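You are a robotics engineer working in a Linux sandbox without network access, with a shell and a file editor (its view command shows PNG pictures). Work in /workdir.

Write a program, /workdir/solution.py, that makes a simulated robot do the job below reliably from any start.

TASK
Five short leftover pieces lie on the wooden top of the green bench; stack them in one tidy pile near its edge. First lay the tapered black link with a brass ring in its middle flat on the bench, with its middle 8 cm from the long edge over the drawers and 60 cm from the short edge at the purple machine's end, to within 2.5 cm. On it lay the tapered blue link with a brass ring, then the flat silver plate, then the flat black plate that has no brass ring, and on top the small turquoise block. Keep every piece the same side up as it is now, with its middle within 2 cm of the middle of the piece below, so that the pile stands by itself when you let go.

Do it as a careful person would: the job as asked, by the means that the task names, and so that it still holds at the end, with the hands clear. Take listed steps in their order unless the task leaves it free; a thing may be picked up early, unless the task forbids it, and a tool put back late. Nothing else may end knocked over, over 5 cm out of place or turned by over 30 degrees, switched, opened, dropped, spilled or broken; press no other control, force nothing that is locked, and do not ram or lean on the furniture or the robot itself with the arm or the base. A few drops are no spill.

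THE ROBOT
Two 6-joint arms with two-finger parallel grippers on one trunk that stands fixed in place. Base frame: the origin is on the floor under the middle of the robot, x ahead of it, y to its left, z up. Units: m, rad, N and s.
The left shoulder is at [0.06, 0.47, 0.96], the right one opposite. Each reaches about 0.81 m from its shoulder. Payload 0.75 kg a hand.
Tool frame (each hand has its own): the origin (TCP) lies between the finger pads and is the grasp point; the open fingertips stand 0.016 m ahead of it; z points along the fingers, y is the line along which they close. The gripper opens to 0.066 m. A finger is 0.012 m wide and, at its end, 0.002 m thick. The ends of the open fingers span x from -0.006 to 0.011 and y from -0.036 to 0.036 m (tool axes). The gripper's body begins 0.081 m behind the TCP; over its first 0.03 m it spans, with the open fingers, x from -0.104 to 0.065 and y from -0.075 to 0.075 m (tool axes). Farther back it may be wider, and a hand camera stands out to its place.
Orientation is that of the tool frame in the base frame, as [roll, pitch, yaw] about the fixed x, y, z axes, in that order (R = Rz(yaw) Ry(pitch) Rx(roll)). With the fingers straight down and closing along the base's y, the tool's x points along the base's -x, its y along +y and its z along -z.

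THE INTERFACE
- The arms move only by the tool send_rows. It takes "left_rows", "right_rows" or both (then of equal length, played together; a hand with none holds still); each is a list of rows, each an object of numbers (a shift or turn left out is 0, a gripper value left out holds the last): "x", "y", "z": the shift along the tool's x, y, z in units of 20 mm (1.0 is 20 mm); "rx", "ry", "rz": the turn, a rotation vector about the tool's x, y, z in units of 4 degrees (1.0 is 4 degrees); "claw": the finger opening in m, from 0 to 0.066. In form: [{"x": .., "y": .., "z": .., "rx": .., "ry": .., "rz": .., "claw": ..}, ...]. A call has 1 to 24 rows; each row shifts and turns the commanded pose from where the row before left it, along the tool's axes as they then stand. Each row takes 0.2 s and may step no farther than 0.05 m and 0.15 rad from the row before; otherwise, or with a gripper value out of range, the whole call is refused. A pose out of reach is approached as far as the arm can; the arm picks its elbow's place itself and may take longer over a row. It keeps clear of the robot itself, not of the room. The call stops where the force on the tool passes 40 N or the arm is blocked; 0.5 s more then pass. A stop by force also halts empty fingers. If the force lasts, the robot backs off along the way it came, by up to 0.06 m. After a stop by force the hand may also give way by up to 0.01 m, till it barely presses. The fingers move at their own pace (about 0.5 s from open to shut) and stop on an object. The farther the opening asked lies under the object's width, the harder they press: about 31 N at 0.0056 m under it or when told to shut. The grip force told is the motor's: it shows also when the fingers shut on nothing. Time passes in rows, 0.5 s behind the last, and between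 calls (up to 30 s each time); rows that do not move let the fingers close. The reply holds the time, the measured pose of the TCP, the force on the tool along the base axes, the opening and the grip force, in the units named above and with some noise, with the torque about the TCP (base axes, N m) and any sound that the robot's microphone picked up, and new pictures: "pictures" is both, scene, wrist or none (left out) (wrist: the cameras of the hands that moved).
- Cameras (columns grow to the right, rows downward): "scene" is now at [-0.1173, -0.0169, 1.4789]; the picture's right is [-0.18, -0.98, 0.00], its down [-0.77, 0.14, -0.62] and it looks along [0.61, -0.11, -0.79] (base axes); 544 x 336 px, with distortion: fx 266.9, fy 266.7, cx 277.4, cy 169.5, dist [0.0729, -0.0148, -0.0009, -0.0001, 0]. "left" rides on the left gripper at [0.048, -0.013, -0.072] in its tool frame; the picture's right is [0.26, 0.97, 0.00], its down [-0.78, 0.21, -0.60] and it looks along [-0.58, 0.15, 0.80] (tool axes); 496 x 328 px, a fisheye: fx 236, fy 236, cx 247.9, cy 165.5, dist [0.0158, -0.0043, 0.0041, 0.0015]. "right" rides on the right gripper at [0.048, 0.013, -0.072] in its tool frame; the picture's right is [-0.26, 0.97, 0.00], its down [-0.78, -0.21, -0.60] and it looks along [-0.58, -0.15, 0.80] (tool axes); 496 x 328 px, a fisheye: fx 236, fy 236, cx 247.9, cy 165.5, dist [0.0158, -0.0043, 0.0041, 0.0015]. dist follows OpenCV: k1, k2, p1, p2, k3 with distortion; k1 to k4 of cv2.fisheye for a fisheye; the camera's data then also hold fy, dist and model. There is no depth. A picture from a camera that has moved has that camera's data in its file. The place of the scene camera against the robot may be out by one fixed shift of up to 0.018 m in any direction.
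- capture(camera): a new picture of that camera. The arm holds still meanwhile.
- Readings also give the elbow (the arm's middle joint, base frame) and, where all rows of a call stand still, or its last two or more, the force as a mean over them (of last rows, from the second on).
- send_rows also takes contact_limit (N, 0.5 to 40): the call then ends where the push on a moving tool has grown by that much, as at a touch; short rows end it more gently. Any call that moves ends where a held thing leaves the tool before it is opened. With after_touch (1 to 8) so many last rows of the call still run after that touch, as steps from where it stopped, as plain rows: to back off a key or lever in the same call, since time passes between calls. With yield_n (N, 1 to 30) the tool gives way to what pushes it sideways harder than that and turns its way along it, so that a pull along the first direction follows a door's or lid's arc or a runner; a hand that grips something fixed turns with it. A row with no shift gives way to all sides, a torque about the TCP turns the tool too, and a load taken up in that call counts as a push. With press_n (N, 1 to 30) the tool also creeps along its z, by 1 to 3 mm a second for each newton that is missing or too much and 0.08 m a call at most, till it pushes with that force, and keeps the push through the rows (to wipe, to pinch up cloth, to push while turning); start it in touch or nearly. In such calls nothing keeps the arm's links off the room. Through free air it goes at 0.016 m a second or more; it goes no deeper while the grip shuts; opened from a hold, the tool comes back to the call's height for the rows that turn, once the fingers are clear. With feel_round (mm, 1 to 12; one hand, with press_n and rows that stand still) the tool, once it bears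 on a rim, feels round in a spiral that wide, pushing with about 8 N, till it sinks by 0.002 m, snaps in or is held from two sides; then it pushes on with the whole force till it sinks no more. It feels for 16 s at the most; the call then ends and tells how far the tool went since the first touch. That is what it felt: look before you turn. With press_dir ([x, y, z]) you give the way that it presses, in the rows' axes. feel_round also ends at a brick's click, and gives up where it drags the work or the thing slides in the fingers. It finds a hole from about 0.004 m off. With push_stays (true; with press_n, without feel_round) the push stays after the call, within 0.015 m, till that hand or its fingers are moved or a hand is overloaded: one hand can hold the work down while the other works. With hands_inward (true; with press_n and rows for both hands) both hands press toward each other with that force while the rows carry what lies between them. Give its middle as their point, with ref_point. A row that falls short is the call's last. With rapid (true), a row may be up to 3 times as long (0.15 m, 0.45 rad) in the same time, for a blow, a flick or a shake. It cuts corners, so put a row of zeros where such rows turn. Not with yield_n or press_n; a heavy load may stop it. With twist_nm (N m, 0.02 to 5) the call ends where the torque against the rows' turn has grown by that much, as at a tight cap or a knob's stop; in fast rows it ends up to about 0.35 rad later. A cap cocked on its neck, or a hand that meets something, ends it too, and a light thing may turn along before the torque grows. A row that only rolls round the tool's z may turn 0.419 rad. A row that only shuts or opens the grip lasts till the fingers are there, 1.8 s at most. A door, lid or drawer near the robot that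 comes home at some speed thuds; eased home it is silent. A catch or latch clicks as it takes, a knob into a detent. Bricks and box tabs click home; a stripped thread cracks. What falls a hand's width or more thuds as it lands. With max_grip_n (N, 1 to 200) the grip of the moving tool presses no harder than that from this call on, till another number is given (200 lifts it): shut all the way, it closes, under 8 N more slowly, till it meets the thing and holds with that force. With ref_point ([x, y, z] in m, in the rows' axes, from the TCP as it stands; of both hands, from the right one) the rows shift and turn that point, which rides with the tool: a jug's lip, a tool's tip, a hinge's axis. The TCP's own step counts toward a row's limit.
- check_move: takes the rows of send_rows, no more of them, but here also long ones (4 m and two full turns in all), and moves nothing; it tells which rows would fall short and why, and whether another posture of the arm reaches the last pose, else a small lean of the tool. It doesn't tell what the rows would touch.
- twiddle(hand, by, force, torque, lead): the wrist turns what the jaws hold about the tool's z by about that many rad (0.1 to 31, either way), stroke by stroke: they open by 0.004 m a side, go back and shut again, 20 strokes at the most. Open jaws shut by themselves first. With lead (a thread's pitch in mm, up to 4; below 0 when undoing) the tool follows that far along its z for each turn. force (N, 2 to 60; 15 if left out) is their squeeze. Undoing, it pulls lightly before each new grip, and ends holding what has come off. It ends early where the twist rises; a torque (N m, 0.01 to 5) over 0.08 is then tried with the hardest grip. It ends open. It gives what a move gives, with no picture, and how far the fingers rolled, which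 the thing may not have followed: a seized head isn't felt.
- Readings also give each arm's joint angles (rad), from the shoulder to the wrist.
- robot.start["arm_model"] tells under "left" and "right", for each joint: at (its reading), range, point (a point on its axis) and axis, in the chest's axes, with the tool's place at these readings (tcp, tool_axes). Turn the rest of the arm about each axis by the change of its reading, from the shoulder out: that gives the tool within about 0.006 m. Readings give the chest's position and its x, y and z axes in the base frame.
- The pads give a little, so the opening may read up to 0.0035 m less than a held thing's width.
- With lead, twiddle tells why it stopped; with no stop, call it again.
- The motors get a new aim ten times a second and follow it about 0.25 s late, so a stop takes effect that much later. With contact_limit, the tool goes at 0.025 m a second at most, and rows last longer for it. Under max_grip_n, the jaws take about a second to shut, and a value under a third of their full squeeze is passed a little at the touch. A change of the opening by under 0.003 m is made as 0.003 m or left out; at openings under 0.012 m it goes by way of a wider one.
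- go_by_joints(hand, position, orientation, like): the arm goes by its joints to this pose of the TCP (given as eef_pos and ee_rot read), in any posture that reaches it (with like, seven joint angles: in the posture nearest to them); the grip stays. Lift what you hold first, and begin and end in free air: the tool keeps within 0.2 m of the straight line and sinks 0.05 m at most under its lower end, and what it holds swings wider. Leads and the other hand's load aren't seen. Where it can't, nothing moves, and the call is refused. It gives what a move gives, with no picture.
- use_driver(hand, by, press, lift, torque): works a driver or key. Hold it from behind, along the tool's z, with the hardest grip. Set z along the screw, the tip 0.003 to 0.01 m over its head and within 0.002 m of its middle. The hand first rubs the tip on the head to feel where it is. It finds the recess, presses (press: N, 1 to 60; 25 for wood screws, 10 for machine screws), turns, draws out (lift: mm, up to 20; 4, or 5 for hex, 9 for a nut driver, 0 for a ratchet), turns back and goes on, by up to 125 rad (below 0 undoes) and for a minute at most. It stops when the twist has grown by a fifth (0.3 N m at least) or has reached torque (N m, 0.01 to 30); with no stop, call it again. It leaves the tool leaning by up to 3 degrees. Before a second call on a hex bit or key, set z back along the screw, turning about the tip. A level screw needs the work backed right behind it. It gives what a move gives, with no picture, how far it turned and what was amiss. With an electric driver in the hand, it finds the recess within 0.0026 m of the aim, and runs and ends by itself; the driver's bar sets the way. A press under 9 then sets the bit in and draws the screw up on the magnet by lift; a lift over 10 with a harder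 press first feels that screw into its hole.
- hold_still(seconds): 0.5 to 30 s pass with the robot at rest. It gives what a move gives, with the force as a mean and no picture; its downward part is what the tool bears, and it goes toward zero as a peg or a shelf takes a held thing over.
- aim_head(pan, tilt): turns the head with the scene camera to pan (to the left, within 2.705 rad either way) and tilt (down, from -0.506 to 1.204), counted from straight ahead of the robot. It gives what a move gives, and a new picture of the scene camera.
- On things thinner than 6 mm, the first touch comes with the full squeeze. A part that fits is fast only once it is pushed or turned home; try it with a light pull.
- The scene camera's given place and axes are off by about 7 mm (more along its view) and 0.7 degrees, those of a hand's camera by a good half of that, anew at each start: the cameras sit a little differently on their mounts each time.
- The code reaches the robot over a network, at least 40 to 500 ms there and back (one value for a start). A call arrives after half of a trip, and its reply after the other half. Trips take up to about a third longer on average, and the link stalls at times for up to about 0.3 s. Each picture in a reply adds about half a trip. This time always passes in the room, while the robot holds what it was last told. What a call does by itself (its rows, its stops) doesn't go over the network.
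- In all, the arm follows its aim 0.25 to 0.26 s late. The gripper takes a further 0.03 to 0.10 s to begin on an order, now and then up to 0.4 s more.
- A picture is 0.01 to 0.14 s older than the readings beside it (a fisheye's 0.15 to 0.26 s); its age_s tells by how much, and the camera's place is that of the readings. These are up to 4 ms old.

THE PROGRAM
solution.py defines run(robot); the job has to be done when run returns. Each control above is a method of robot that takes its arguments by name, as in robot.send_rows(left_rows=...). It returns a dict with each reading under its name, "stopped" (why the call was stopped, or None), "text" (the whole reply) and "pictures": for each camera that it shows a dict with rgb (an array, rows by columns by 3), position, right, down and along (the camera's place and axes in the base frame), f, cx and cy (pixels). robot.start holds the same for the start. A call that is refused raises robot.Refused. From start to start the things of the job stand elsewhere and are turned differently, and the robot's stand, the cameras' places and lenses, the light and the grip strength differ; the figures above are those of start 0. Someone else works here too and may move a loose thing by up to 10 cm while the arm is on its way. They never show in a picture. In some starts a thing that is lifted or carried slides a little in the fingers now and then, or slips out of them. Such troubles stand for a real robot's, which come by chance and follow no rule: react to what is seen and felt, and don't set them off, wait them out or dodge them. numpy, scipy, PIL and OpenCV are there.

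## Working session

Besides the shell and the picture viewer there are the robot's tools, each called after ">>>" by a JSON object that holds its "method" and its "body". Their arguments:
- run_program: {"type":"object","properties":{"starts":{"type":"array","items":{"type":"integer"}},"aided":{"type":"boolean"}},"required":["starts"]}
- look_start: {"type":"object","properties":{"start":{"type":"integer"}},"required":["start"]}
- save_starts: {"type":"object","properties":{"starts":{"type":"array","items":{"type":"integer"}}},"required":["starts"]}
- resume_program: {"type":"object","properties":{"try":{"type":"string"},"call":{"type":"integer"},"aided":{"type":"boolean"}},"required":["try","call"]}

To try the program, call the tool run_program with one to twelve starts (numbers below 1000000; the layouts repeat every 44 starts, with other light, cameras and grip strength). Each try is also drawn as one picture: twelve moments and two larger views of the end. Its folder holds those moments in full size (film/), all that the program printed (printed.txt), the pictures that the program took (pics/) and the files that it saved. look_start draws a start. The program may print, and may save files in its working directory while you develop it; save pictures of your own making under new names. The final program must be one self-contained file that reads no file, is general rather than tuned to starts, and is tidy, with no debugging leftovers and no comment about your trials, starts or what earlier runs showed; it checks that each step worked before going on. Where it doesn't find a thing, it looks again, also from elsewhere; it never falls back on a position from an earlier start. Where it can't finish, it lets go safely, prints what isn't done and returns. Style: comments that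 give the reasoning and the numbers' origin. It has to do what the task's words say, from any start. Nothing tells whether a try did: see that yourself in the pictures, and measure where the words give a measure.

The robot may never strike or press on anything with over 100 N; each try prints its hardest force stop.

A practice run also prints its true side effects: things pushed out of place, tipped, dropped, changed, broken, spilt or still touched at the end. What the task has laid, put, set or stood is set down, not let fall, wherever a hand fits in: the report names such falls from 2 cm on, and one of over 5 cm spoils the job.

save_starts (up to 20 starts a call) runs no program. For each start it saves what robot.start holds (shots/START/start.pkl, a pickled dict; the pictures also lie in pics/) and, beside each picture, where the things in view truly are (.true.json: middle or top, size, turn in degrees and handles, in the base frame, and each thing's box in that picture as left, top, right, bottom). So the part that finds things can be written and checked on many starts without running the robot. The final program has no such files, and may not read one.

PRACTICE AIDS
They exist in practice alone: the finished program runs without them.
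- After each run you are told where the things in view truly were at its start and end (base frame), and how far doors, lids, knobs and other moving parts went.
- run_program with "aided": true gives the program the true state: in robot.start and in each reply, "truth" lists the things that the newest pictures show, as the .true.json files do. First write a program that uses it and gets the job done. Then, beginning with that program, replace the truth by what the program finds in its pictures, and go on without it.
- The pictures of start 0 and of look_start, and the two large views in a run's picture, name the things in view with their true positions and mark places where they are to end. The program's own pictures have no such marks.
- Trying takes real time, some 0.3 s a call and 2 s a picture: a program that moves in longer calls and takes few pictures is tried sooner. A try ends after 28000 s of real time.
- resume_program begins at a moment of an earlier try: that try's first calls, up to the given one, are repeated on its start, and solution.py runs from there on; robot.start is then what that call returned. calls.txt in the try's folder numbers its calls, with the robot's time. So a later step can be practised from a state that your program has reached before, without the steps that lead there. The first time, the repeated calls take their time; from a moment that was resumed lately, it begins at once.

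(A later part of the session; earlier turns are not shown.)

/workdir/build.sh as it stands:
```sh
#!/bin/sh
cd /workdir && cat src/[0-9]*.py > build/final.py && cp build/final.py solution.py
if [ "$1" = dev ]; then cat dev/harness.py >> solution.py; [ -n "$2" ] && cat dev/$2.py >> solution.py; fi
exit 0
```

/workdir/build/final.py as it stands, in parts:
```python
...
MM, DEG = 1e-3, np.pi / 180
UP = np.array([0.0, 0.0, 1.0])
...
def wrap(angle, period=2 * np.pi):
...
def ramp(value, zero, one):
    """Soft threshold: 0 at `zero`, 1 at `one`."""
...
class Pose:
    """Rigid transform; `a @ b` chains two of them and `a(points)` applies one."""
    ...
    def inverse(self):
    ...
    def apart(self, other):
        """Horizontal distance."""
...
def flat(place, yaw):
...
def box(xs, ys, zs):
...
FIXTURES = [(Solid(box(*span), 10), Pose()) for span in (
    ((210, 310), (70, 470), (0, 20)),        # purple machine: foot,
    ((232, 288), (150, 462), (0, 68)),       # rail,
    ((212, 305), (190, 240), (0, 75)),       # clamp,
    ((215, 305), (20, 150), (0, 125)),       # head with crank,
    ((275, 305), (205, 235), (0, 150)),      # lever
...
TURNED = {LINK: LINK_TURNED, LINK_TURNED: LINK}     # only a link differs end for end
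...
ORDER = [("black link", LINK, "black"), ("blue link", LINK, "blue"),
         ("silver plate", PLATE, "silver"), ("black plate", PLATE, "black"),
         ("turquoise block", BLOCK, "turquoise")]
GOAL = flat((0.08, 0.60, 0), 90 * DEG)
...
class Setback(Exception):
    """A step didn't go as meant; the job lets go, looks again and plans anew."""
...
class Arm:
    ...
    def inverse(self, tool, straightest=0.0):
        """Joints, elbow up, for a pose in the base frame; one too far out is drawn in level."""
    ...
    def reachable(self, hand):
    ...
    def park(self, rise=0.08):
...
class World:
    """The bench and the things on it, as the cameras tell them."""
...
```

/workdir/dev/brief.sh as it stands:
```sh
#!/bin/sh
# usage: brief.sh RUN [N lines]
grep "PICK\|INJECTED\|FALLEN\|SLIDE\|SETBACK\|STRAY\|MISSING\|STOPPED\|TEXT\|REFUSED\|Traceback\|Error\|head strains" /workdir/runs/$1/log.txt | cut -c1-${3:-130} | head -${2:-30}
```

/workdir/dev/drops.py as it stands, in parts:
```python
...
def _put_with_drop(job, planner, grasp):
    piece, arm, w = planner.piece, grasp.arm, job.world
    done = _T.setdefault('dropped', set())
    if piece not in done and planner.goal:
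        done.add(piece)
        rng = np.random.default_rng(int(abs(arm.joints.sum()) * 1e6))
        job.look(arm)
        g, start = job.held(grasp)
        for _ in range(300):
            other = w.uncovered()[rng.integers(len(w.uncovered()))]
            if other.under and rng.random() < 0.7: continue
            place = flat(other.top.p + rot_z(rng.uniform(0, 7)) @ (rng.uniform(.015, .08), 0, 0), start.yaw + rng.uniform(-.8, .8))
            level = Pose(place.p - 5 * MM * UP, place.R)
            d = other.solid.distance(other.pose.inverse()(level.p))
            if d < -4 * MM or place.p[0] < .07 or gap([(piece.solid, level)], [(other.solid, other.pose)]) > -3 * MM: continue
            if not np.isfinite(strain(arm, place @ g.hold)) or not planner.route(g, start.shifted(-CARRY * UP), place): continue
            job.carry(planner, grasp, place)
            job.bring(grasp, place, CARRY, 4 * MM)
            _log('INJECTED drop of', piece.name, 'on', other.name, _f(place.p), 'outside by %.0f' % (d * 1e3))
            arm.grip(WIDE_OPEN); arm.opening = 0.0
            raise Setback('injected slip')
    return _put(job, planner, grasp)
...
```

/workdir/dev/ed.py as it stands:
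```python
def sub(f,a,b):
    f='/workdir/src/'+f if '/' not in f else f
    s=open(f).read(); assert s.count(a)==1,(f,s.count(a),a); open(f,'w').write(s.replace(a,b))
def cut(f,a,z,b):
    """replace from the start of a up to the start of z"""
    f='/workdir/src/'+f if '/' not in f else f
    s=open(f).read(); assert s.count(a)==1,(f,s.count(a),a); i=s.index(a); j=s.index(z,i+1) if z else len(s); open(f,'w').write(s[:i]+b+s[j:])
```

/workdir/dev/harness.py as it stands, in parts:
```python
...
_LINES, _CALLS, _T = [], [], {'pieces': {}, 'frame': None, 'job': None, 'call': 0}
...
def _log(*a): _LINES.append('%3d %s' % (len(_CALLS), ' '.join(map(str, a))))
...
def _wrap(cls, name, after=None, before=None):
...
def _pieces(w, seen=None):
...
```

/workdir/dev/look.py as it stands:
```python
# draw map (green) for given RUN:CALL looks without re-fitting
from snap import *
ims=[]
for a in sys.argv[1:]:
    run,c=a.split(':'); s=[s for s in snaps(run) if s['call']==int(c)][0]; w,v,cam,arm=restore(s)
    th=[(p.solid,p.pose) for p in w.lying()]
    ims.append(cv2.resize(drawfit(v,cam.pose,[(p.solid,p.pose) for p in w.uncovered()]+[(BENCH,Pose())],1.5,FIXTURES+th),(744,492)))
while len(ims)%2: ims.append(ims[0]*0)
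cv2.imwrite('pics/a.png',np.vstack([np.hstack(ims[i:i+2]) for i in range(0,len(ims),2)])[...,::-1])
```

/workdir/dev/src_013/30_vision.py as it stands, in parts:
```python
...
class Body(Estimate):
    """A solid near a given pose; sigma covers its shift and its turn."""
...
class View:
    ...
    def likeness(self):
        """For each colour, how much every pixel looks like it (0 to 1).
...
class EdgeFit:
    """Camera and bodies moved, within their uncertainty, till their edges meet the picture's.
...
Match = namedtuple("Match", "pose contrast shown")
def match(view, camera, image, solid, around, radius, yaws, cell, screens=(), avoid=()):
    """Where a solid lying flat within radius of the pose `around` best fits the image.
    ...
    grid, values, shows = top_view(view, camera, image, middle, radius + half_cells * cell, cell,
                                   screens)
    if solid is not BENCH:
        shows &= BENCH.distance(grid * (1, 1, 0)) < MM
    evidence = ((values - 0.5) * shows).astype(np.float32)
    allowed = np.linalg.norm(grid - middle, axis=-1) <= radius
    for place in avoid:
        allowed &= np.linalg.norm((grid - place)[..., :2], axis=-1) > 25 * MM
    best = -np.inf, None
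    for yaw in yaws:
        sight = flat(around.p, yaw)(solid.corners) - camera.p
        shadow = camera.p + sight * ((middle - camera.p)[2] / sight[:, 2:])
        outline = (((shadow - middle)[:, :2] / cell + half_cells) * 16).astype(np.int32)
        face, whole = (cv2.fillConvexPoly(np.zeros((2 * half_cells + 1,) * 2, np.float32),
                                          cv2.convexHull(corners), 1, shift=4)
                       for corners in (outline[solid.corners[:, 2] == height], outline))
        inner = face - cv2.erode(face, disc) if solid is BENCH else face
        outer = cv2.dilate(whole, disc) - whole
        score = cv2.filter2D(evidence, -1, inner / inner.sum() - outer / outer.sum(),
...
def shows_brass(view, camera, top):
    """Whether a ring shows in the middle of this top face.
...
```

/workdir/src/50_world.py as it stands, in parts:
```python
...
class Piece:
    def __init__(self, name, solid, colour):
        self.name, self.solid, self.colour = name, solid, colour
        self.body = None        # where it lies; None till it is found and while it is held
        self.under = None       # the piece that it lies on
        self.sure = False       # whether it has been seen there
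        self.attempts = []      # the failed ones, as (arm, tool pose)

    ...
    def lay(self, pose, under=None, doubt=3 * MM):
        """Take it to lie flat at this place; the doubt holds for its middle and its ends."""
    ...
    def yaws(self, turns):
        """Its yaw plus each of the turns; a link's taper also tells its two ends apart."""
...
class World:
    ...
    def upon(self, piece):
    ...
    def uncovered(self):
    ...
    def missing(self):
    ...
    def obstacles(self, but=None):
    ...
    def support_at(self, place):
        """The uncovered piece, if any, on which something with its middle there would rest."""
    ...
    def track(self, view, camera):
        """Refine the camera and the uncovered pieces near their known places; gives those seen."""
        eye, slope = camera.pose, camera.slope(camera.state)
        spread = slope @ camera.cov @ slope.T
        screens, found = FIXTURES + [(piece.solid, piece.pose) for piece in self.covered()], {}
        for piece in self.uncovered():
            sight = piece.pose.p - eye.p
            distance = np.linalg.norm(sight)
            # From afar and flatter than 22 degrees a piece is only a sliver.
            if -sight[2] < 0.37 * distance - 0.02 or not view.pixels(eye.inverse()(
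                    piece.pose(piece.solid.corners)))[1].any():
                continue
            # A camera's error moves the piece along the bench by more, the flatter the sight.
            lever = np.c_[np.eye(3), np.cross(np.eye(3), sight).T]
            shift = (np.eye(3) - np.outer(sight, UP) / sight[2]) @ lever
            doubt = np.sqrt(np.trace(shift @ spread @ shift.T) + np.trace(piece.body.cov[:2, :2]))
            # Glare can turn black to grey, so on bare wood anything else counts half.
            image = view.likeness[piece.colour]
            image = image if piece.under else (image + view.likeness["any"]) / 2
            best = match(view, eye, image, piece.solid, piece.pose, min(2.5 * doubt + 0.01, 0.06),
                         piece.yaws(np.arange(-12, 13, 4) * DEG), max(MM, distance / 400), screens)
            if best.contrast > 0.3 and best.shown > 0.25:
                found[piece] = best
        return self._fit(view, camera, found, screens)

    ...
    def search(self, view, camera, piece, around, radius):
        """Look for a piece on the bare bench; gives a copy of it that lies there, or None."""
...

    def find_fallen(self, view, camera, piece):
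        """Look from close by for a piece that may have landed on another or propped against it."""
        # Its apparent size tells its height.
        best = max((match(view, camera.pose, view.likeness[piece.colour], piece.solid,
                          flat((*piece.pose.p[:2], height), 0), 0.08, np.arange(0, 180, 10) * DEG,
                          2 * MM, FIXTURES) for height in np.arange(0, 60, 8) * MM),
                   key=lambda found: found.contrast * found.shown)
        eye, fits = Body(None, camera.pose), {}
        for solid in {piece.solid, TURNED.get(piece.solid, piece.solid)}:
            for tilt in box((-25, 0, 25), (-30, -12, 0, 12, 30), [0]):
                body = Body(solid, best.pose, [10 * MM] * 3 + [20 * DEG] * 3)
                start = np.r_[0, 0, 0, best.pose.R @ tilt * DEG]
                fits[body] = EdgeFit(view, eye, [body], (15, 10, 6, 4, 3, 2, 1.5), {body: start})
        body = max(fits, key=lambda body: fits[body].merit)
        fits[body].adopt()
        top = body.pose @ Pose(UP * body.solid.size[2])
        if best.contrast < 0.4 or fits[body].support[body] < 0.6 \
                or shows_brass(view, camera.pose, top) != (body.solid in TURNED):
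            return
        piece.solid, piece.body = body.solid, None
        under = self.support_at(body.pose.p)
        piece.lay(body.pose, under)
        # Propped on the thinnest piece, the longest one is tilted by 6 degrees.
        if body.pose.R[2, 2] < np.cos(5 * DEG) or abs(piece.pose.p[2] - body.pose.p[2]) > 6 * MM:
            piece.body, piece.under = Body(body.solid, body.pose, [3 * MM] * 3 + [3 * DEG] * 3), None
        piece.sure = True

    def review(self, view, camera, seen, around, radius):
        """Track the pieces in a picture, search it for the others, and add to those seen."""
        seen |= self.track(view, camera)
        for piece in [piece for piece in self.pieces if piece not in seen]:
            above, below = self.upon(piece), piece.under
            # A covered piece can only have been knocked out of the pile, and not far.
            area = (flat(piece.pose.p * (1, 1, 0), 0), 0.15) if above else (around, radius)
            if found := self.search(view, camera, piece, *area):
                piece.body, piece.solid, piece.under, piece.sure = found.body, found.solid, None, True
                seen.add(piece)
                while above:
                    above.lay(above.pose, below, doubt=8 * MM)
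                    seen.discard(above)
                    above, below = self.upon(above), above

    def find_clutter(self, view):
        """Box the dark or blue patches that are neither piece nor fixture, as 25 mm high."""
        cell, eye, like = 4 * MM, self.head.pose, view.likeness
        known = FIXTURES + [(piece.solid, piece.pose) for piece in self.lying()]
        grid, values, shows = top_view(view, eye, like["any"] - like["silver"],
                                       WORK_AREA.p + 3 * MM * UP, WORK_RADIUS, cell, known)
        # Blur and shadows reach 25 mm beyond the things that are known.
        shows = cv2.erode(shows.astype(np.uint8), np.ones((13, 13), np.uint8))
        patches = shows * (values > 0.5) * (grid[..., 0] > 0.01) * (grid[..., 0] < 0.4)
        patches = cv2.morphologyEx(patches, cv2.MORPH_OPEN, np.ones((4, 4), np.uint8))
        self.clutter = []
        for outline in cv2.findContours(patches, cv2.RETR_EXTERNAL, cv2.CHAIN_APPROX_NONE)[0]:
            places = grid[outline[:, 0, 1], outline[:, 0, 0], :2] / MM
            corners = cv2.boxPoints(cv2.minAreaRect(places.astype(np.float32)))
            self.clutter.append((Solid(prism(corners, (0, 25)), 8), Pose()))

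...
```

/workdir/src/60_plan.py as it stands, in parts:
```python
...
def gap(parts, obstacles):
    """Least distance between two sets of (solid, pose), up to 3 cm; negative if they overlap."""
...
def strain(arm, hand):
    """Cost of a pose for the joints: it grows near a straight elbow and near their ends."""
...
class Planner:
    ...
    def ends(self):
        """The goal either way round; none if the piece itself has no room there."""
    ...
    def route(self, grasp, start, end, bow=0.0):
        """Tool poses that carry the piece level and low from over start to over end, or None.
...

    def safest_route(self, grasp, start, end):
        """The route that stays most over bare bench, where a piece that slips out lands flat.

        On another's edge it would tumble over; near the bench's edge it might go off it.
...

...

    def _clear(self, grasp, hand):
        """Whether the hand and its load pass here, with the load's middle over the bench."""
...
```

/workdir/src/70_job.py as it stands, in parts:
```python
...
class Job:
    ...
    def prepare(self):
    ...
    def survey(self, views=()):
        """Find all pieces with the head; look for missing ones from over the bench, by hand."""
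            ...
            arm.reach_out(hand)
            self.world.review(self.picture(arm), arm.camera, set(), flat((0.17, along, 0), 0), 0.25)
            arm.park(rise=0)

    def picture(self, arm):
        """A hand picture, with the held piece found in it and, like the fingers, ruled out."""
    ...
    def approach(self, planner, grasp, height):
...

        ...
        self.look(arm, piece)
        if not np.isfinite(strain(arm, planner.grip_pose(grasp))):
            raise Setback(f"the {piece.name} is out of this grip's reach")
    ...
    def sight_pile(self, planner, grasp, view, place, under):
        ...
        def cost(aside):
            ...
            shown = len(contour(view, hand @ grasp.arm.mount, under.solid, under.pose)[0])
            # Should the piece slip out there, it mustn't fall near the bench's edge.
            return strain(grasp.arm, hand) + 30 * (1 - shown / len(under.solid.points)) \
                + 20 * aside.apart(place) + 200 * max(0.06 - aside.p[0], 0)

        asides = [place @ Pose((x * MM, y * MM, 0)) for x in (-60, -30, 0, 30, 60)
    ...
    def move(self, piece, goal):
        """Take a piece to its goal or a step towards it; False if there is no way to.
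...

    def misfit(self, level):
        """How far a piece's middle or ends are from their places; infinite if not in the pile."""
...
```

View /workdir/pics/a.png

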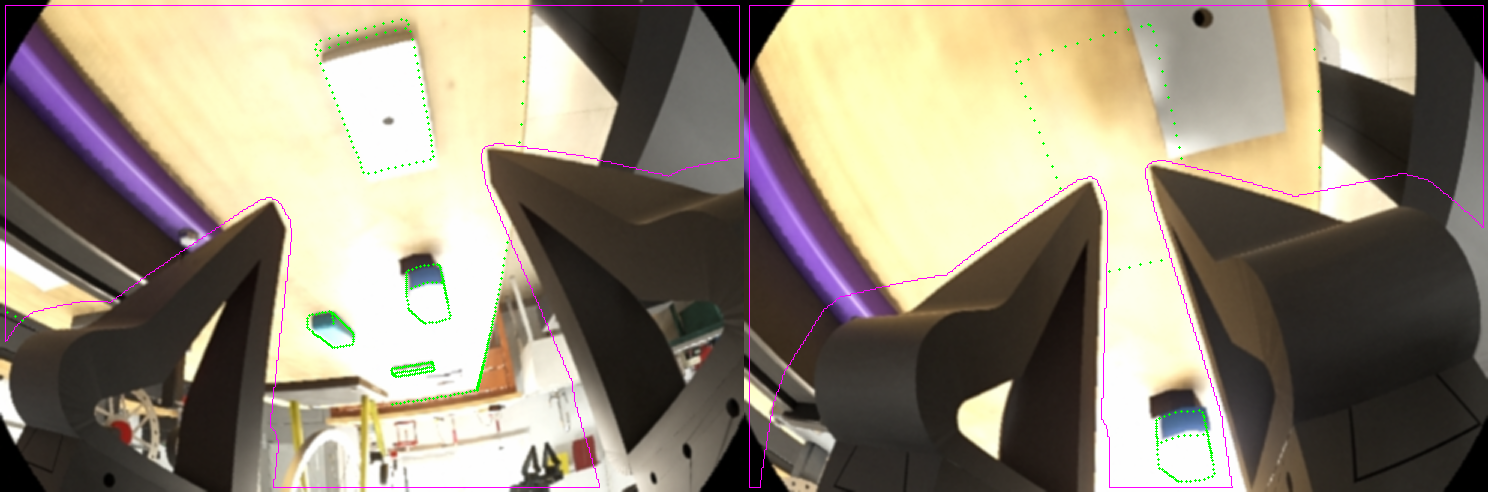

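```bash
cd /workdir && export PYTHONPATH=$PYTHONPATH:dev && python3 - <<'E'
from ed import *
# match: never without a result
sub('src/30_vision.py','''    best = -np.inf, None
    for yaw in yaws:
        sight''','''    best = -np.inf, Match(around, 0.0, 0.0)
    if camera.p[2] < middle[2] + 10 * MM:       # its top doesn't show from there
        return best[1]
    for yaw in yaws:
        sight''')
sub('src/50_world.py','''                         piece.yaws(np.arange(-12, 13, 4) * DEG), max(MM, distance / 400), screens)
''','''                         piece.yaws(np.arange(-12, 13, 4) * DEG), max(MM, distance / 400),
                         self.obstacles(but=piece))
''')
sub('src/50_world.py','''        self.attempts = [] ''','''        self.flipped = False    # whether it was seen to have landed upside down
        self.attempts = [] ''')
cut('src/50_world.py','    def find_fallen(','    def find_clutter(','''    def find_fallen(self, view, camera, piece):
        """Look from close by for a piece that may have landed on another or propped against it."""
        twins = [other.pose.p for other in self.uncovered()
                 if other is not piece and other.colour == piece.colour]
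        # Its apparent size tells its height; the fit then tries it tilted in every way.
        best = max((match(view, camera.pose, view.likeness[piece.colour], piece.solid,
                          flat((*piece.pose.p[:2], height), 0), 0.08, np.arange(0, 180, 10) * DEG,
                          2 * MM, FIXTURES, twins) for height in np.arange(0, 60, 8) * MM),
                   key=lambda found: found.contrast * found.shown)
        eye, fits = Body(None, camera.pose), {}
        for solid, tilt in itertools.product({piece.solid, TURNED.get(piece.solid, piece.solid)},
                                             box((-25, 0, 25), (-30, -12, 0, 12, 30), [0])):
            body = Body(solid, best.pose, [10 * MM] * 3 + [20 * DEG] * 3)
            fits[body] = EdgeFit(view, eye, [body], (15, 10, 6, 4, 3, 2, 1.5),
                                 {body: np.r_[0, 0, 0, best.pose.R @ tilt * DEG]})
        body = max(fits, key=lambda body: fits[body].merit)
        pose, solid = fits[body].pose(body), body.solid
        ring = shows_brass(view, camera.pose, pose @ Pose(UP * solid.size[2]))
        if best.contrast < 0.4 or fits[body].support[body] < 0.6 or (ring and solid not in TURNED):
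            return
        piece.solid, piece.body = solid, None
        piece.lay(pose, self.support_at(pose.p), doubt=5 * MM)
        # Propped on the thinnest piece, its middle is 5 mm over the bench.
        if not piece.under and pose.p[2] > 4 * MM:
            piece.body = Body(solid, pose, [4 * MM] * 3 + [4 * DEG] * 3)
        piece.sure, piece.flipped = True, solid in TURNED and not ring      # the ring is on top

    def review(self, view, camera, seen, around, radius):
        """Track the pieces in a picture, search it for the others, and add to those seen."""
        # Tracking is lenient, so it alone doesn't settle the place of a piece that is in doubt.
        doubted = self.missing()
        seen |= self.track(view, camera)
        for piece in [piece for piece in self.pieces if piece not in seen or piece in doubted]:
            above, below = self.upon(piece), piece.under
            # A covered piece can only have been knocked out of the pile, and not far.
            area = (flat(piece.pose.p * (1, 1, 0), 0), 0.15) if above else (around, radius)
            if found := self.search(view, camera, piece, *area):
                piece.body, piece.solid = found.body, found.solid
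                piece.under, piece.sure = None, True
                seen.add(piece)
                while above:
                    above.lay(above.pose, below, doubt=8 * MM)
                    seen.discard(above)
                    above, below = self.upon(above), above

''')
cut('src/60_plan.py','    def safest_route(','    def _clear(','''    def hazard(self, place):
        """Cost of a slip here: on another's edge a piece tumbles over, at the bench's it falls."""
        room = gap([(self.piece.solid, flat(place.p * (1, 1, 0), place.yaw))], self.obstacles)
        return ramp(room, 10 * MM, -5 * MM) + 2 * ramp(place.p[0], 0.06, 0.01)

    def safest_route(self, grasp, start, end):
        """The route that keeps most to the bare bench, without being long or hard on the arm."""
        def cost(hands):
            return sum(self.hazard(grasp.arm.reachable(hand) @ grasp.hold.inverse())
                       + 0.1 + 0.05 * min(strain(grasp.arm, hand), 8) for hand in hands)

        routes = [self.route(grasp, start, end, bow) for bow in np.arange(-120, 121, 20) * MM
                  if abs(bow) <= 0.6 * end.apart(start)]
        return min(filter(None, routes), key=cost, default=None)

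''')
sub('src/70_job.py','''            # Should the piece slip out there, it mustn't fall near the bench's edge.
            return strain(grasp.arm, hand) + 30 * (1 - shown / len(under.solid.points)) \\
                + 20 * aside.apart(place) + 200 * max(0.06 - aside.p[0], 0)
''','''            return strain(grasp.arm, hand) + 30 * (1 - shown / len(under.solid.points)) \\
                + 20 * aside.apart(place) + 3 * planner.hazard(aside)
''')
E
./build.sh; python3 dev/t_fall.py 014_start44 014_start45 > /tmp/o1 & python3 dev/t_fall.py 014_start47 014_start60 > /tmp/o2; wait; cat /tmp/o1; head -12 /tmp/o2
```

```text
start44 38 black link SURE z8 tilt6 err [-2.1  4.8  1.7] true tilt 8 
start44 100 blue link SURE z0 tilt0 err [-0.9  5.7 -0. ] true tilt 0 
start44 130 blue link SURE z0 tilt0 err [-3.5  4.  -0. ] true tilt 180 
start44 188 silver plate SURE z0 tilt0 err [-2.9  1.  -0. ] true tilt 0 
start44 199 silver plate ---- z0 tilt0 err [-2.  1.  0.] true tilt 0 
start44 213 silver plate SURE z0 tilt0 err [-4.3  2.8 -0. ] true tilt 0 
start44 241 silver plate SURE z0 tilt0 err [-2.   2.5 -0. ] true tilt 0 
start44 334 black plate SURE z0 tilt0 err [-1.   5.6 -0. ] true tilt 0 
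start44 360 black plate SURE z0 tilt0 err [-0.5  5.1 -0. ] true tilt 0 
start44 452 turquoise block SURE z15 tilt3 err [-5.8 10.4  9.5] true tilt 90 
start44 464 turquoise block SURE z0 tilt0 err [-7.9  8.  -5. ] true tilt 90 
start45 39 black link SURE z0 tilt0 err [ 2.4 -5.2 -0. ] true tilt 180 
start45 123 blue link SURE z6 tilt7 err [-2.2  2.   0.5] true tilt 6 
start45 214 silver plate SURE z0 tilt0 err None true tilt [] 
start45 323 black plate ---- z0 tilt0 err [-21.3 -20.4 -22. ] true tilt 35 
start45 341 black plate SURE z13 tilt35 err [ 1.6  1.5 -9.9] true tilt 35 
start45 366 black plate SURE z19 tilt33 err [-0.8 -2.1 -4. ] true tilt 35 
start45 478 turquoise block ---- z0 tilt0 err None true tilt 0 
start45 489 turquoise block ---- z-0 tilt0 err None true tilt 0 
start45 503 turquoise block ---- z-0 tilt0 err None true tilt 0 
start45 515 turquoise block ---- z-0 tilt0 err None true tilt 0 
start45 528 turquoise block ---- z-0 tilt0 err None true tilt 0 
start45 541 turquoise block ---- z-0 tilt0 err None true tilt 0 
start45 554 turquoise block ---- z-0 tilt0 err None true tilt 0 
start47 43 black link SURE z0 tilt0 err [ 0.2 -0.3 -0. ] true tilt 0 
start47 55 black link SURE z0 tilt0 err [ 0.2 -0.8 -0. ] true tilt 0 
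start47 143 blue link SURE z0 tilt0 err [ 0. -0. -0.] true tilt 180 
start47 295 black plate SURE z0 tilt0 err [ 4.  -2.1 -0. ] true tilt 0 
start47 363 turquoise block SURE z0 tilt0 err [ 0.8 -2.8 -0. ] true tilt 0 
start47 409 turquoise block ---- z0 tilt0 err [-2.5  0.6  0. ] true tilt 0 
start60 43 black link SURE z10 tilt2 err [-2.2 -1.4  0.3] true tilt 0 
start60 117 blue link SURE z0 tilt0 err [-10.9   1.7 -10. ] true tilt 90 
start60 131 blue link SURE z0 tilt0 err [  6.1  -4.5 -10. ] true tilt 90 
start60 145 blue link ---- z16 tilt0 err [-7.  0.  6.] true tilt 90 
start60 159 blue link ---- z16 tilt0 err [-6.9 -0.1  6. ] true tilt 90 
start60 172 blue link SURE z0 tilt0 err [ -7.9  15.2 -10. ] true tilt 90 
```

```bash
cd /workdir && export PYTHONPATH=$PYTHONPATH:dev && python3 - <<'E'
from ed import *
sub('src/70_job.py','''            self.world.review(self.picture(arm), arm.camera, set(), flat((0.17, along, 0), 0), 0.25)
            arm.park(rise=0)
''','''            view = self.picture(arm)
            self.world.review(view, arm.camera, set(), flat((0.17, along, 0), 0), 0.25)
            for piece in self.world.missing():
                if piece.body:
                    self.world.find_fallen(view, arm.camera, piece)
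            arm.park(rise=0)
''')
cut('src/70_job.py','    def misfit(self, level):',None,'''    def placed(self, level):
        """Whether the piece for this level of the pile lies there, with its middle and its ends."""
        piece, under = self.world.pieces[level], self.world.pieces[level - 1] if level else None
        if piece in self.world.missing() or piece.under is not under:
            return False
        place = under.pose if under else GOAL
        off = max(piece.pose.apart(place), 40 * MM * abs(wrap(piece.pose.yaw - place.yaw, np.pi)))
        # About half the task's tolerance leaves room for the cameras' errors.  A covered piece has
        # passed that test, and is known only by way of the top one, up to 1 cm off.
        return off < (22 if self.world.upon(piece) else 12) * MM

    def step(self):
        """Make the next move; False once the pile stands."""
        world = self.world
        level = next((level for level in range(len(ORDER)) if not self.placed(level)), None)
        if level is None:
            return False
        piece = world.pieces[level]
        if piece in world.missing():
            raise Setback(f"the {piece.name} can't be found")
        goal = world.pieces[level - 1].top if level else GOAL
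        if piece in world.uncovered() and self.move(piece, goal):
            return True
        # Something is in the way: put aside the loose piece nearest to this one or to the pile.
        distances = {other: min(other.pose.apart(piece.pose), other.pose.apart(goal))
                     for other in world.uncovered() if other in world.pieces[level + 1:]}
        for other in sorted(distances, key=distances.get):
            if distances[other] < 0.13 and self.move(other, None):      # a link and a finger long
                return True
        raise Setback(f"there is no way to bring the {piece.name} to the pile")


def run(robot):
    job = Job(robot)
    try:
        job.prepare()
        # Five moves do it, ten if each needs a stop; the rest is for setbacks.
        for _ in range(25):
            if not job.step():
                break
            job.survey()
    except (Setback, robot.Refused) as trouble:
        print("Stopped:", trouble)
    undone = [piece.name + " (upside down)" * piece.flipped
              for level, piece in enumerate(job.world.pieces)
              if piece.flipped or not job.placed(level)]
    print("Not in place: " + ", ".join(undone) if undone else "The pile stands.")
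''')
sub('dev/drops.py','''            if not np.isfinite(strain''','''            rel = place.inverse()(other.pose.p)
            if abs(rel[0]) < 35 * MM or abs(rel[1]) > 12 * MM: continue
            if not np.isfinite(strain''')
sub('dev/drops.py','for _ in range(300)','for _ in range(3000)')
E
cat >> dev/drops.py <<'E'
_survey = World.survey
def _blind_survey(w, views=()):
    _survey(w, views)
    if 'blind' not in _T:
        _T['blind'] = 1
        for p in w.pieces[2:4]: p.body, p.sure = None, False
        _log('INJECTED blindness')
World.survey = _blind_survey
_wrap(Job, 'survey', lambda r, job, *a: _T.get('swept') or (_T.update(swept=1), _log('FALLEN-swept', _pieces(job.world), [p.name for p in job.world.missing()])))
E
./build.sh dev drops; python3 -c "import solution"
```

```text
(no output)
```

>>> {"method": "run_program", "body": {"starts": [55,56,57,62], "aided": true}}

```text
start 55: the program ran to its end; ended at 1015 s after 512 calls; force stops 0; side effects: none; picture: runs/015_start55/film.png
truly, at the start (base frame, m): rocker link middle [0.3, -0.141, 0.908], turned 90.0 degrees; wheel bench middle [0.594, 0.15, 0.45], turned -90.0 degrees; rocker link middle [0.335, 0.143, 0.908], turned 90.0 degrees; brake adapter middle [0.369, -0.178, 0.905], turned 90.0 degrees; brake adapter middle [0.455, 0.106, 0.905], turned -180.0 degrees; hose block middle [0.546, -0.085, 0.91], turned 90.0 degrees; gauge needle middle [0.672, 0.045, 1.07], turned to 135.0 degrees (shut 0.0, open 270.0); rotor feeler middle [0.664, 0.025, 0.995], slid to 0.0 (shut 0.0, open 0.02); spoke clamp jaw middle [0.472, -0.43, 0.965], slid to 0.0 (shut 0.0, open 0.034); spoke tension meter middle [0.403, 0.45, 0.91], turned -90.0 degrees; spoke clamp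 lever middle [0.54, -0.43, 1.002], turned to 0.0 degrees (shut 0.0, open 60.0)
truly, at the end (base frame, m): rocker link middle [0.332, -0.051, 0.908], turned 90.0 degrees; wheel bench middle [0.594, 0.15, 0.45], turned -90.0 degrees; rocker link middle [0.328, -0.054, 0.924], turned 96.0 degrees; brake adapter middle [0.325, -0.055, 0.937], turned 88.0 degrees; brake adapter middle [0.323, -0.056, 0.947], turned 86.0 degrees; hose block middle [0.32, -0.049, 0.962], turned 85.0 degrees; red spoke key middle [0.35, 0.65, 0.904], turned -70.0 degrees; rim feeler middle [0.538, 0.73, 1.09], slid to 0.0 (shut 0.0, open 0.02); spoke threader crank middle [0.5, -0.603, 0.944], turned to 0.0 degrees (shut 0.0, open 360.0); spoke tension meter middle [0.403, 0.45, 0.91], turned -90.0 degrees; thread rolling die middle [0.514, -0.504, 0.962], turned to 0.0 degrees (shut 0.0, open 360.0); spoke clamp jaw middle [0.472, -0.43, 0.965], slid to 0.0 (shut 0.0, open 0.034); spoke clamp lever middle [0.54, -0.43, 1.002], turned to 0.0 degrees (shut 0.0, open 60.0)
truly, parts that move: gauge needle turns from 0 (shut) to 270 (open) degrees: 135 at the start, 135 to 135 on the way, 135 at the end; rotor feeler slides from 0 (shut) to 20 (open) mm: 0 at the start, 0 to 0 on the way, 0 at the end; spoke clamp jaw slides from 0 (shut) to 34 (open) mm: 0 at the start, 0 to 0 on the way, 0 at the end; spoke clamp lever turns from 0 (shut) to 60 (open) degrees: 0 at the start, 0 to 0 on the way, 0 at the end; rim feeler slides from 0 (shut) to 20 (open) mm: 0 at the start, 0 to 0 on the way, 0 at the end; spoke threader crank turns from 0 (shut) to 360 (open) degrees: 0 at the start, 0 to 0 on the way, 0 at the end; thread rolling die turns from 0 (shut) to 360 (open) degrees: 0 at the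 start, 0 to 0 on the way, 0 at the end; rotor on the gauge turns from 0 (shut) to 360 (open) degrees: 0 at the start, 0 to 0 on the way, 0 at the end
Setback: injected slip
Setback: stopped in row 6 (right hand): the held thing left the tool; the commanded pose is now the measured one
Setback: injected slip
Setback: injected slip
Setback: injected slip
Setback: the turquoise block is out of this grip's reach
Setback: injected slip
The pile stands.

start 56: the program ran to its end; ended at 991 s after 463 calls; force stops 2, the hardest at 40 N; side effects: brake adapter tipped; picture: runs/015_start56/film.png
truly, at the start (base frame, m): rocker link middle [0.499, 0.153, 0.908], turned 90.0 degrees; wheel bench middle [0.694, 0.25, 0.45], turned -90.0 degrees; rocker link middle [0.429, 0.225, 0.908], turned 90.0 degrees; brake adapter middle [0.48, -0.106, 0.905], turned 90.0 degrees; brake adapter middle [0.554, 0.342, 0.905], turned -180.0 degrees; hose block middle [0.496, 0.264, 0.91], turned 90.0 degrees
truly, at the end (base frame, m): rocker link middle [0.433, 0.047, 0.908], turned 89.0 degrees; wheel bench middle [0.694, 0.25, 0.45], turned -90.0 degrees; rocker link middle [0.434, 0.046, 0.924], turned 89.0 degrees; brake adapter middle [0.435, 0.046, 0.937], turned 90.0 degrees; brake adapter middle [0.433, 0.048, 0.947], turned -91.0 degrees; hose block middle [0.436, 0.049, 0.962], turned -91.0 degrees; spoke tension meter middle [0.45, 0.633, 0.91], turned -90.0 degrees; red spoke key middle [0.45, 0.75, 0.904], turned -70.0 degrees; rim feeler middle [0.638, 0.83, 1.09], slid to 0.0 (shut 0.0, open 0.02)
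truly, parts that move: spoke threader crank turns from 0 (shut) to 360 (open) degrees: 0 at the start, 0 to 0 on the way, 0 at the end; rim feeler slides from 0 (shut) to 20 (open) mm: 0 at the start, 0 to 0 on the way, 0 at the end; rotor feeler slides from 0 (shut) to 20 (open) mm: 0 at the start, 0 to 0 on the way, 0 at the end; rotor on the gauge turns from 0 (shut) to 360 (open) degrees: 0 at the start, 0 to 0 on the way, 0 at the end; gauge needle turns from 0 (shut) to 270 (open) degrees: 135 at the start, 135 to 135 on the way, 135 at the end; wheel bench upper right drawer slides from 0 (shut) to 380 (open) mm: 0 at the start, 0 to 0 on the way, 0 at the end; wheel bench lower right drawer slides from 0 (shut) to 380 (open) mm: 0 at the start, 0 to 0 on the way, 0 at the end; wheel bench upper left drawer slides from 0 (shut) to 380 (open) mm: 0 at the start, 0 to 0 on the way, 0 at the end
Setback: injected slip
Setback: injected slip
Setback: injected slip
Setback: stopped in row 6 (right hand): the held thing left the tool; the commanded pose is now the measured one
Setback: injected slip
Setback: the fingers didn't get round the black plate
Setback: injected slip
The pile stands.

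start 57: the program ran to its end; ended at 1550 s after 582 calls; force stops 0; side effects: brake adapter tipped; picture: runs/015_start57/film.png
truly, at the start (base frame, m): rocker link middle [0.451, -0.07, 0.908], turned 90.0 degrees; wheel bench middle [0.594, 0.15, 0.45], turned -90.0 degrees; rocker link middle [0.386, 0.129, 0.908], turned 90.0 degrees; brake adapter middle [0.364, -0.316, 0.905], turned 90.0 degrees; brake adapter middle [0.476, 0.235, 0.905], turned -180.0 degrees; hose block middle [0.528, -0.112, 0.91], turned 90.0 degrees; spoke clamp jaw middle [0.472, -0.43, 0.965], slid to 0.0 (shut 0.0, open 0.034); spoke clamp lever middle [0.54, -0.43, 1.002], turned to 0.0 degrees (shut 0.0, open 60.0); gauge needle middle [0.672, 0.045, 1.07], turned to 135.0 degrees (shut 0.0, open 270.0); rotor feeler middle [0.664, 0.025, 0.995], slid to 0.0 (shut 0.0, open 0.02); thread rolling die middle [0.515, -0.504, 0.962], turned to 0.0 degrees (shut 0.0, open 360.0); rag middle [0.681, -0.247, 0.903], its own corners [[0.749, -0.316, 0.906], [0.751, -0.179, 0.905], [0.613, -0.176, 0.903], [0.61, -0.315, 0.904]], 100% lying open; wheel bench upper right drawer middle [0.491, -0.214, 0.714], slid to 0.0 (shut 0.0, open 0.38); spoke tension meter middle [0.456, 0.45, 0.91], turned -90.0 degrees
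truly, at the end (base frame, m): 
truly, parts that move: spoke clamp jaw slides from 0 (shut) to 34 (open) mm: 0 at the start, 0 to 0 on the way, 0 at the end; spoke clamp lever turns from 0 (shut) to 60 (open) degrees: 0 at the start, 0 to 0 on the way, 0 at the end; gauge needle turns from 0 (shut) to 270 (open) degrees: 135 at the start, 135 to 135 on the way, 135 at the end; rotor feeler slides from 0 (shut) to 20 (open) mm: 0 at the start, 0 to 0 on the way, 0 at the end; thread rolling die turns from 0 (shut) to 360 (open) degrees: 0 at the start, 0 to 0 on the way, 0 at the end; wheel bench upper right drawer slides from 0 (shut) to 380 (open) mm: 0 at the start, 0 to 0 on the way, 0 at the end; spoke threader crank turns from 0 (shut) to 360 (open) degrees: 0 at the start, 0 to 0 on the way, 0 at the end; rim feeler slides from 0 (shut) to 20 (open) mm: 0 at the start, 0 to 0 on the way, 0 at the end
Setback: injected slip
Setback: injected slip
Setback: injected slip
Setback: the silver plate isn't where it was
Setback: the silver plate isn't where it was
Setback: the silver plate isn't where it was
Setback: the silver plate isn't where it was
Setback: the silver plate isn't where it was
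Setback: the silver plate isn't where it was
Setback: the silver plate isn't where it was
Setback: the silver plate isn't where it was
Setback: the silver plate isn't where it was
Setback: the silver plate isn't where it was
Setback: the silver plate isn't where it was
Setback: the silver plate isn't where it was
Setback: the silver plate isn't where it was
Setback: the silver plate isn't where it was
Setback: the silver plate isn't where it was
Setback: the silver plate isn't where it was
Not in place: silver plate, black plate, turquoise block

start 62: the program ran to its end; ended at 763 s after 360 calls; force stops 0; side effects: none; picture: runs/015_start62/film.png
truly, at the start (base frame, m): rocker link middle [0.435, -0.256, 0.908], turned 90.0 degrees; wheel bench middle [0.594, 0.05, 0.45], turned -90.0 degrees; rocker link middle [0.443, -0.015, 0.908], turned 90.0 degrees; brake adapter middle [0.313, -0.275, 0.905], turned 90.0 degrees; brake adapter middle [0.32, 0.145, 0.905], turned -180.0 degrees; hose block middle [0.502, -0.096, 0.91], turned 90.0 degrees; spoke tension meter middle [0.444, 0.35, 0.91], turned -90.0 degrees; spoke clamp jaw middle [0.472, -0.53, 0.965], slid to 0.0 (shut 0.0, open 0.034); gauge needle middle [0.672, -0.055, 1.07], turned to 135.0 degrees (shut 0.0, open 270.0); rotor feeler middle [0.664, -0.075, 0.995], slid to 0.0 (shut 0.0, open 0.02); spoke clamp lever middle [0.54, -0.53, 1.002], turned to 0.0 degrees (shut 0.0, open 60.0)
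truly, at the end (base frame, m): rocker link middle [0.333, -0.146, 0.908], turned 90.0 degrees; wheel bench middle [0.594, 0.05, 0.45], turned -90.0 degrees; rocker link middle [0.333, -0.145, 0.924], turned 89.0 degrees; brake adapter middle [0.336, -0.143, 0.937], turned 89.0 degrees; brake adapter middle [0.338, -0.145, 0.947], turned -91.0 degrees; hose block middle [0.338, -0.144, 0.962], turned -91.0 degrees; red spoke key middle [0.35, 0.55, 0.904], turned -70.0 degrees; spoke threader crank middle [0.5, -0.703, 0.944], turned to 0.0 degrees (shut 0.0, open 360.0); spoke clamp jaw middle [0.472, -0.53, 0.965], slid to 0.0 (shut 0.0, open 0.034); thread rolling die middle [0.514, -0.604, 0.962], turned to 0.0 degrees (shut 0.0, open 360.0); spoke clamp lever middle [0.54, -0.53, 1.002], turned to 0.0 degrees (shut 0.0, open 60.0)
truly, parts that move: spoke clamp jaw slides from 0 (shut) to 34 (open) mm: 0 at the start, 0 to 0 on the way, 0 at the end; gauge needle turns from 0 (shut) to 270 (open) degrees: 135 at the start, 135 to 135 on the way, 135 at the end; rotor feeler slides from 0 (shut) to 20 (open) mm: 0 at the start, 0 to 0 on the way, 0 at the end; spoke clamp lever turns from 0 (shut) to 60 (open) degrees: 0 at the start, 0 to 0 on the way, 0 at the end; spoke threader crank turns from 0 (shut) to 360 (open) degrees: 0 at the start, 0 to 0 on the way, 0 at the end; thread rolling die turns from 0 (shut) to 360 (open) degrees: 0 at the start, 0 to 0 on the way, 0 at the end; rim feeler slides from 0 (shut) to 20 (open) mm: 0 at the start, 0 to 0 on the way, 0 at the end; rotor on the gauge turns from 0 (shut) to 360 (open) degrees: 0 at the start, 0 to 0 on the way, 0 at the end
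Setback: injected slip
Setback: injected slip
Setback: the blue link isn't where it was
Setback: injected slip
Setback: injected slip
The pile stands.
```

```bash
cd /workdir && for s in 55 56 62; do echo "== $s"; grep -E "swept" runs/015_start$s/log.txt | cut -c1-330; dev/brief.sh 015_start$s 70 250 | grep -v "TEXT\|SETBACK in _send\|swept\|PICK" | sed 's/ sc [0-9/ -]*//' | cut -c1-170; done;  echo == 57; dev/brief.sh 015_start57 32 250 | grep -v "TEXT\|SETBACK in _send\|swept" | sed 's/ sc [0-9/ -]*//' | cut -c1-170
```

```text
== 55
 45 FALLEN-swept blal[48 509 0] 90 err[-1.6 0.2 0.0] -0.2 | blul[84 794 -0] 90 err[-1.1 0.8 -0.0] -0.0 | silp[119 471 0] 90 err[-0.1 -0.5 0.0] 0.3 | turb[295 564 -0] 90 err[-0.9 -0.5 -0.0] -0.1 ['black plate']
 17 INJECTED blindness
 63 INJECTED drop of black link on silver plate [74.1 431.3 10.0] outside by 24
 67 FALLEN black link suretilt [0.0 0.0] blal[79 422 0] 91 err[1.3 -0.7 -0.0] 0.1
 72 SLIDE[-34.6 20.0 0.0] black link right lean -0 skew 0 aside 0 q [0.73 0.32 1.65 -0.02 1.23 -0.82]
108 STOPPED stopped in row 6 (right hand): the held thing left the tool; the commanded pose is now the measured one
111 FALLEN black link suretilt [0.0 0.0] blal[60 499 0] 96 err[-1.5 1.5 -0.0] 0.2
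116 SLIDE[-20.0 34.6 0.0] black link right lean -0 skew 0 aside 0 q [0.89 0.45 1.47 -0.03 1.29 -2.32]
195 INJECTED drop of blue link on black link [76.9 649.7 16.0] outside by 3
199 FALLEN blue link suretilt [-8.1 12.8] blul[86 675 11] 122 err[-4.4 0.5 0.6] -0.3 TILT16
259 INJECTED drop of silver plate on blue link [115.9 614.7 32.1] outside by 16
263 FALLEN silver plate suretilt [0.0 0.0] silp[138 615 0] 79 err[1.7 2.1 -0.0] 0.4
269 SLIDE[21.7 -12.5 0.0] silver plate right lean 12 skew 0 aside 0 q [0.89 0.80 0.95 0.08 1.28 2.66]
354 INJECTED drop of black plate on silver plate [116.6 557.4 41.9] outside by 11
358 FALLEN black plate suretilt [0.0 0.0] blap[146 568 0] 69 err[2.9 -2.6 -0.0] 0.8
365 SLIDE[25.0 0.0 0.0] black plate right lean 0 skew 0 aside 0 q [0.86 0.82 0.90 -0.04 1.49 -1.88]
437 SETBACK in pick the turquoise block is out of this grip's reach
464 INJECTED drop of turquoise block on black plate [75.3 633.4 52.2] outside by -2
468 FALLEN turquoise block suretilt [0.0 0.0] turb[132 694 0] 168 err[0.1 3.3 -0.0] 1.5 TILT180
== 56
 36 FALLEN-swept blal[147 705 -0] 90 err[-1.7 1.6 -0.0] 0.3 | blul[76 777 -0] 90 err[-2.6 1.8 -0.0] -0.0 | silp[130 446 0] 91 err[-0.5 1.7 0.0] 0.5 | blap[202 895 -0] 0 err[-2.1 2.7 -0.0] 0.2 | turb[144 817 0] 90 err[-2.2 2.6 0.0] 0.0 []
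 17 INJECTED blindness
 20 STOPPED stopped in row 24 (left hand): the force on the tool passed its limit at 40 N (the readings are from after the stop); the commanded pose is now the measured o
 55 INJECTED drop of black link on turquoise block [117.3 879.3 20.0] outside by 23
 59 FALLEN black link suretilt [-14.3 3.1] blal[132 883 14] 112 err[-3.9 3.7 1.7] -0.0 TILT15
 65 SLIDE[-30.0 52.0 0.0] black link left lean 15 skew 0 aside 0 q [-0.17 0.45 1.45 -0.33 1.13 -2.00]
140 INJECTED drop of blue link on turquoise block [154.7 879.5 20.0] outside by 25
144 FALLEN blue link suretilt [-2.6 -17.6] blul[150 907 5] 99 err[-1.7 5.4 -0.8] -0.3 TILT19
203 INJECTED drop of silver plate on blue link [93.4 522.0 32.1] outside by 26
207 FALLEN silver plate suretilt [0.0 0.0] silp[36 518 0] 90 err[-3.8 0.0 -0.0] -1.1 TILT180
228 STOPPED stopped in row 6 (right hand): the held thing left the tool; the commanded pose is now the measured one
231 FALLEN silver plate suretilt [0.0 0.0] silp[37 520 0] 92 err[-1.2 0.1 -0.0] 0.5 TILT180
292 INJECTED drop of black plate on turquoise block [187.3 841.9 20.0] outside by 27
296 FALLEN black plate suretilt [-8.2 14.2] blap[184 840 10] 64 err[-1.5 4.6 -0.8] 0.8 TILT17
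301 SLIDE[40.0 0.0 0.0] black plate left lean 25 skew 0 aside 0 q [-0.26 0.48 1.48 -0.37 0.75 -2.77]
329 STOPPED stopped in row 7 (left hand): the force on the tool passed its limit at 40 N (the readings are from after the stop); the commanded pose is now the measured on
346 SETBACK in pick the fingers didn't get round the black plate
409 INJECTED drop of turquoise block on black plate [89.0 555.1 52.2] outside by 5
413 FALLEN turquoise block suretilt [0.0 0.0] turb[120 474 0] 112 err[-3.8 3.4 -0.0] 0.4 TILT180
== 62
 34 FALLEN-swept blal[184 494 -0] 93 err[-0.7 -0.3 -0.0] 3.0 | blul[192 735 -0] 90 err[-1.2 -0.2 -0.0] -0.4 | silp[60 473 0] 90 err[-2.8 -2.4 0.0] -0.2 | blap[71 877 0] 0 err[1.3 -17.7 0.0] 0.2 | turb[251 652 0] 90 err[-0.9 -1.8 0.0] -0.1 []
 16 INJECTED blindness
 53 INJECTED drop of black link on silver plate [102.0 535.3 10.0] outside by 22
 57 FALLEN black link suretilt [0.0 0.0] blal[112 539 0] 69 err[1.3 -1.9 -0.0] 0.3
117 INJECTED drop of blue link on black plate [75.2 826.5 10.0] outside by 46
121 FALLEN blue link suretilt [0.0 0.0] blul[72 819 0] 84 err[-3.4 -2.1 -0.0] -0.3
136 FALLEN blue link suretilt [0.0 0.0] blul[71 750 0] 86 err[-2.5 -2.6 -0.0] -0.4
136 SETBACK in pick the blue link isn't where it was
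202 INJECTED drop of silver plate on turquoise block [269.8 578.1 20.0] outside by 35
206 FALLEN silver plate suretilt [0.0 0.0] silp[270 575 0] 91 err[0.6 -0.1 -0.0] -0.1
313 INJECTED drop of turquoise block on black plate [83.5 657.4 51.1] outside by 17
317 FALLEN turquoise block suretilt [0.0 0.0] turb[66 731 0] 41 err[-1.2 -4.1 -0.0] -0.3 TILT180
== 57
 16 INJECTED blindness
 44 PICK black link right lean 12 skew 0 aside 0 q [0.73 0.90 0.80 0.14 1.33 2.24]
 66 INJECTED drop of black link on silver plate [124.6 399.7 10.0] outside by 25
 70 FALLEN black link suretilt [-6.0 1.8] blal[118 410 5] 94 err[-2.7 -0.4 -1.2] -0.2 TILT7
 76 PICK black link right lean 6 skew 0 aside 0 q [0.67 0.45 1.51 -0.09 1.30 -0.99]
106 PICK blue link left lean 22 skew 0 aside 0 q [-0.65 0.51 1.49 -0.41 0.95 -2.04]
125 INJECTED drop of blue link on black plate [233.4 828.8 10.0] outside by 37
129 FALLEN blue link suretilt [6.5 0.5] blul[230 826 5] 85 err[-2.1 2.8 0.3] 0.5 TILT6
135 PICK blue link left lean 15 skew 0 aside 0 q [-0.49 0.72 1.09 -0.30 1.25 -1.90]
176 PICK silver plate right lean -0 skew 0 aside 0 q [0.48 0.27 1.78 -0.02 1.13 -1.12]
195 INJECTED drop of silver plate on blue link [119.3 631.7 32.0] outside by 26
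199 FALLEN silver plate tilt [0.0 0.0] silp[119 632 0] 50 err[-16.8 22.5 -15.0] -34.2 TILT90
205 PICK silver plate right lean 35 skew -20 aside 0 q [0.59 1.14 0.46 -0.55 1.23 -2.12]
212 FALLEN silver plate suretilt [14.2 5.6] silp[385 452 66] -1
212 SETBACK in pick the silver plate isn't where it was
221 PICK silver plate right lean -35 skew -20 aside 0 q [0.59 1.14 0.45 -0.55 1.24 1.02]
227 FALLEN silver plate tilt [-0.0 -0.0] silp[400 454 0] -1
227 SETBACK in pick the silver plate isn't where it was
237 PICK silver plate right lean -30 skew 34 aside 0 q [0.41 0.98 0.72 0.08 0.95 -0.25]
242 FALLEN silver plate tilt [-0.0 -0.0] silp[399 454 0] -0
242 SETBACK in pick the silver plate isn't where it was
251 PICK silver plate right lean 35 skew -20 aside 0 q [0.60 1.16 0.41 -0.56 1.27 -2.10]
258 FALLEN silver plate suretilt [12.8 4.8] silp[385 454 67] -1
258 SETBACK in pick the silver plate isn't where it was
269 PICK silver plate right lean -35 skew -20 aside 0 q [0.59 1.14 0.46 -0.55 1.23 1.02]
275 FALLEN silver plate tilt [0.0 -0.0] silp[399 454 0] -1
275 SETBACK in pick the silver plate isn't where it was
284 PICK silver plate right lean -22 skew 27 aside 0 q [0.44 1.13 0.40 -0.01 1.26 -0.07]
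290 FALLEN silver plate suretilt [7.9 -3.0] silp[383 435 50] -4
```

```bash
cd /workdir && export PYTHONPATH=$PYTHONPATH:dev && awk '$1>=17&&$1<=46' runs/015_start55/log.txt | cut -c1-200; awk '$1>=199&&$1<=205' runs/015_start57/log.txt | cut -c1-330;  python3 dev/look.py $(grep " look " runs/015_start55/log.txt | head -3 | awk '{print "015_start55:"$1}') 015_start57:205
```

```text
 17 head strain [0] sc [] su [69] []
 17 SURVEY blal[49 508 -0] 90 err[-1.1 -0.5 -0.0] 0.0 | blul[84 793 -0] 91 err[-1.2 -0.1 -0.0] 0.7 | silp[118 472 0] 89 err[-1.3 0.2 0.0] -0.7 | blap[205 756 0] 1 err[-0.2 0.3 0.0] 0.7 | turb[295 565 
 17 INJECTED blindness
 18   grip 66 -> 66.0 hand [-21.0 -42.6 223.0]
 23 look r hand[90 603 177] moved[-11.6 1.9 -0.4][3.3 -0.8 3.0] strain[4] sc[79/100 82/100 90/100] su[96 98 100 40]  :: blal[48 509 0] 90 err[-1.6 0.2 0.0] -0.2 | blul[84 794 0] 90 err[-0.8 0.7 0.0] 0
 28   grip 66 -> 66.0 hand [-17.8 1358.4 223.7]
 32 look l hand[93 850 181] moved[-7.4 -0.2 0.1][1.2 2.6 -0.3] strain[1] sc[86/100] su[100 68]  :: blul[84 794 -0] 90 err[-1.1 0.8 -0.0] -0.0
 37   grip 66 -> 66.0 hand [-20.7 -47.9 229.4]
 41 look r hand[97 349 180] moved[-2.9 -1.0 1.2][-0.1 -0.2 0.3] strain[1] sc[71/22 93/100] su[80 55]  :: silp[119 471 0] 90 err[-0.1 -0.5 0.0] 0.3
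 45 FALLEN-swept blal[48 509 0] 90 err[-1.6 0.2 0.0] -0.2 | blul[84 794 -0] 90 err[-1.1 0.8 -0.0] -0.0 | silp[119 471 0] 90 err[-0.1 -0.5 0.0] 0.3 | turb[295 564 -0] 90 err[-0.9 -0.5 -0.0] -0.1 ['blac
 45 PICK black link right lean 0 skew 0 aside 0 q [0.92 0.46 1.50 -0.02 1.24 -0.60]
 46   grip 56 -> 56.1 hand [-24.9 -50.3 236.6]
199 FALLEN silver plate  sc 30/100 30/100 30/100 29/100 28/100 26/100 24/100 -2/6 tilt [0.0 0.0] silp[119 632 0] 50 err[-16.8 22.5 -15.0] -34.2 TILT90
205 head strain [0 0] sc [87/100 39/100 92/100 74/100] su [53 94 100 84] ['silp']
205 FOUND silver plate [119.2 632.5 0.0] [399.4 453.8 0.0]
205 SURVEY blal[78 600 0] 90 err[-3.2 0.2 0.0] -0.2 | blul[81 598 16] 90^ err[5.7 2.4 -0.0] -0.4 | silp[399 454 0] -0 | blap[224 886 0] 1 err[-1.6 1.0 0.0] 0.5 | turb[277 538 -0] 90 err[-0.7 0.3 -0.0] -0.4  clutter 1
205 PICK silver plate right lean 35 skew -20 aside 0 q [0.59 1.14 0.46 -0.55 1.23 -2.12]
```

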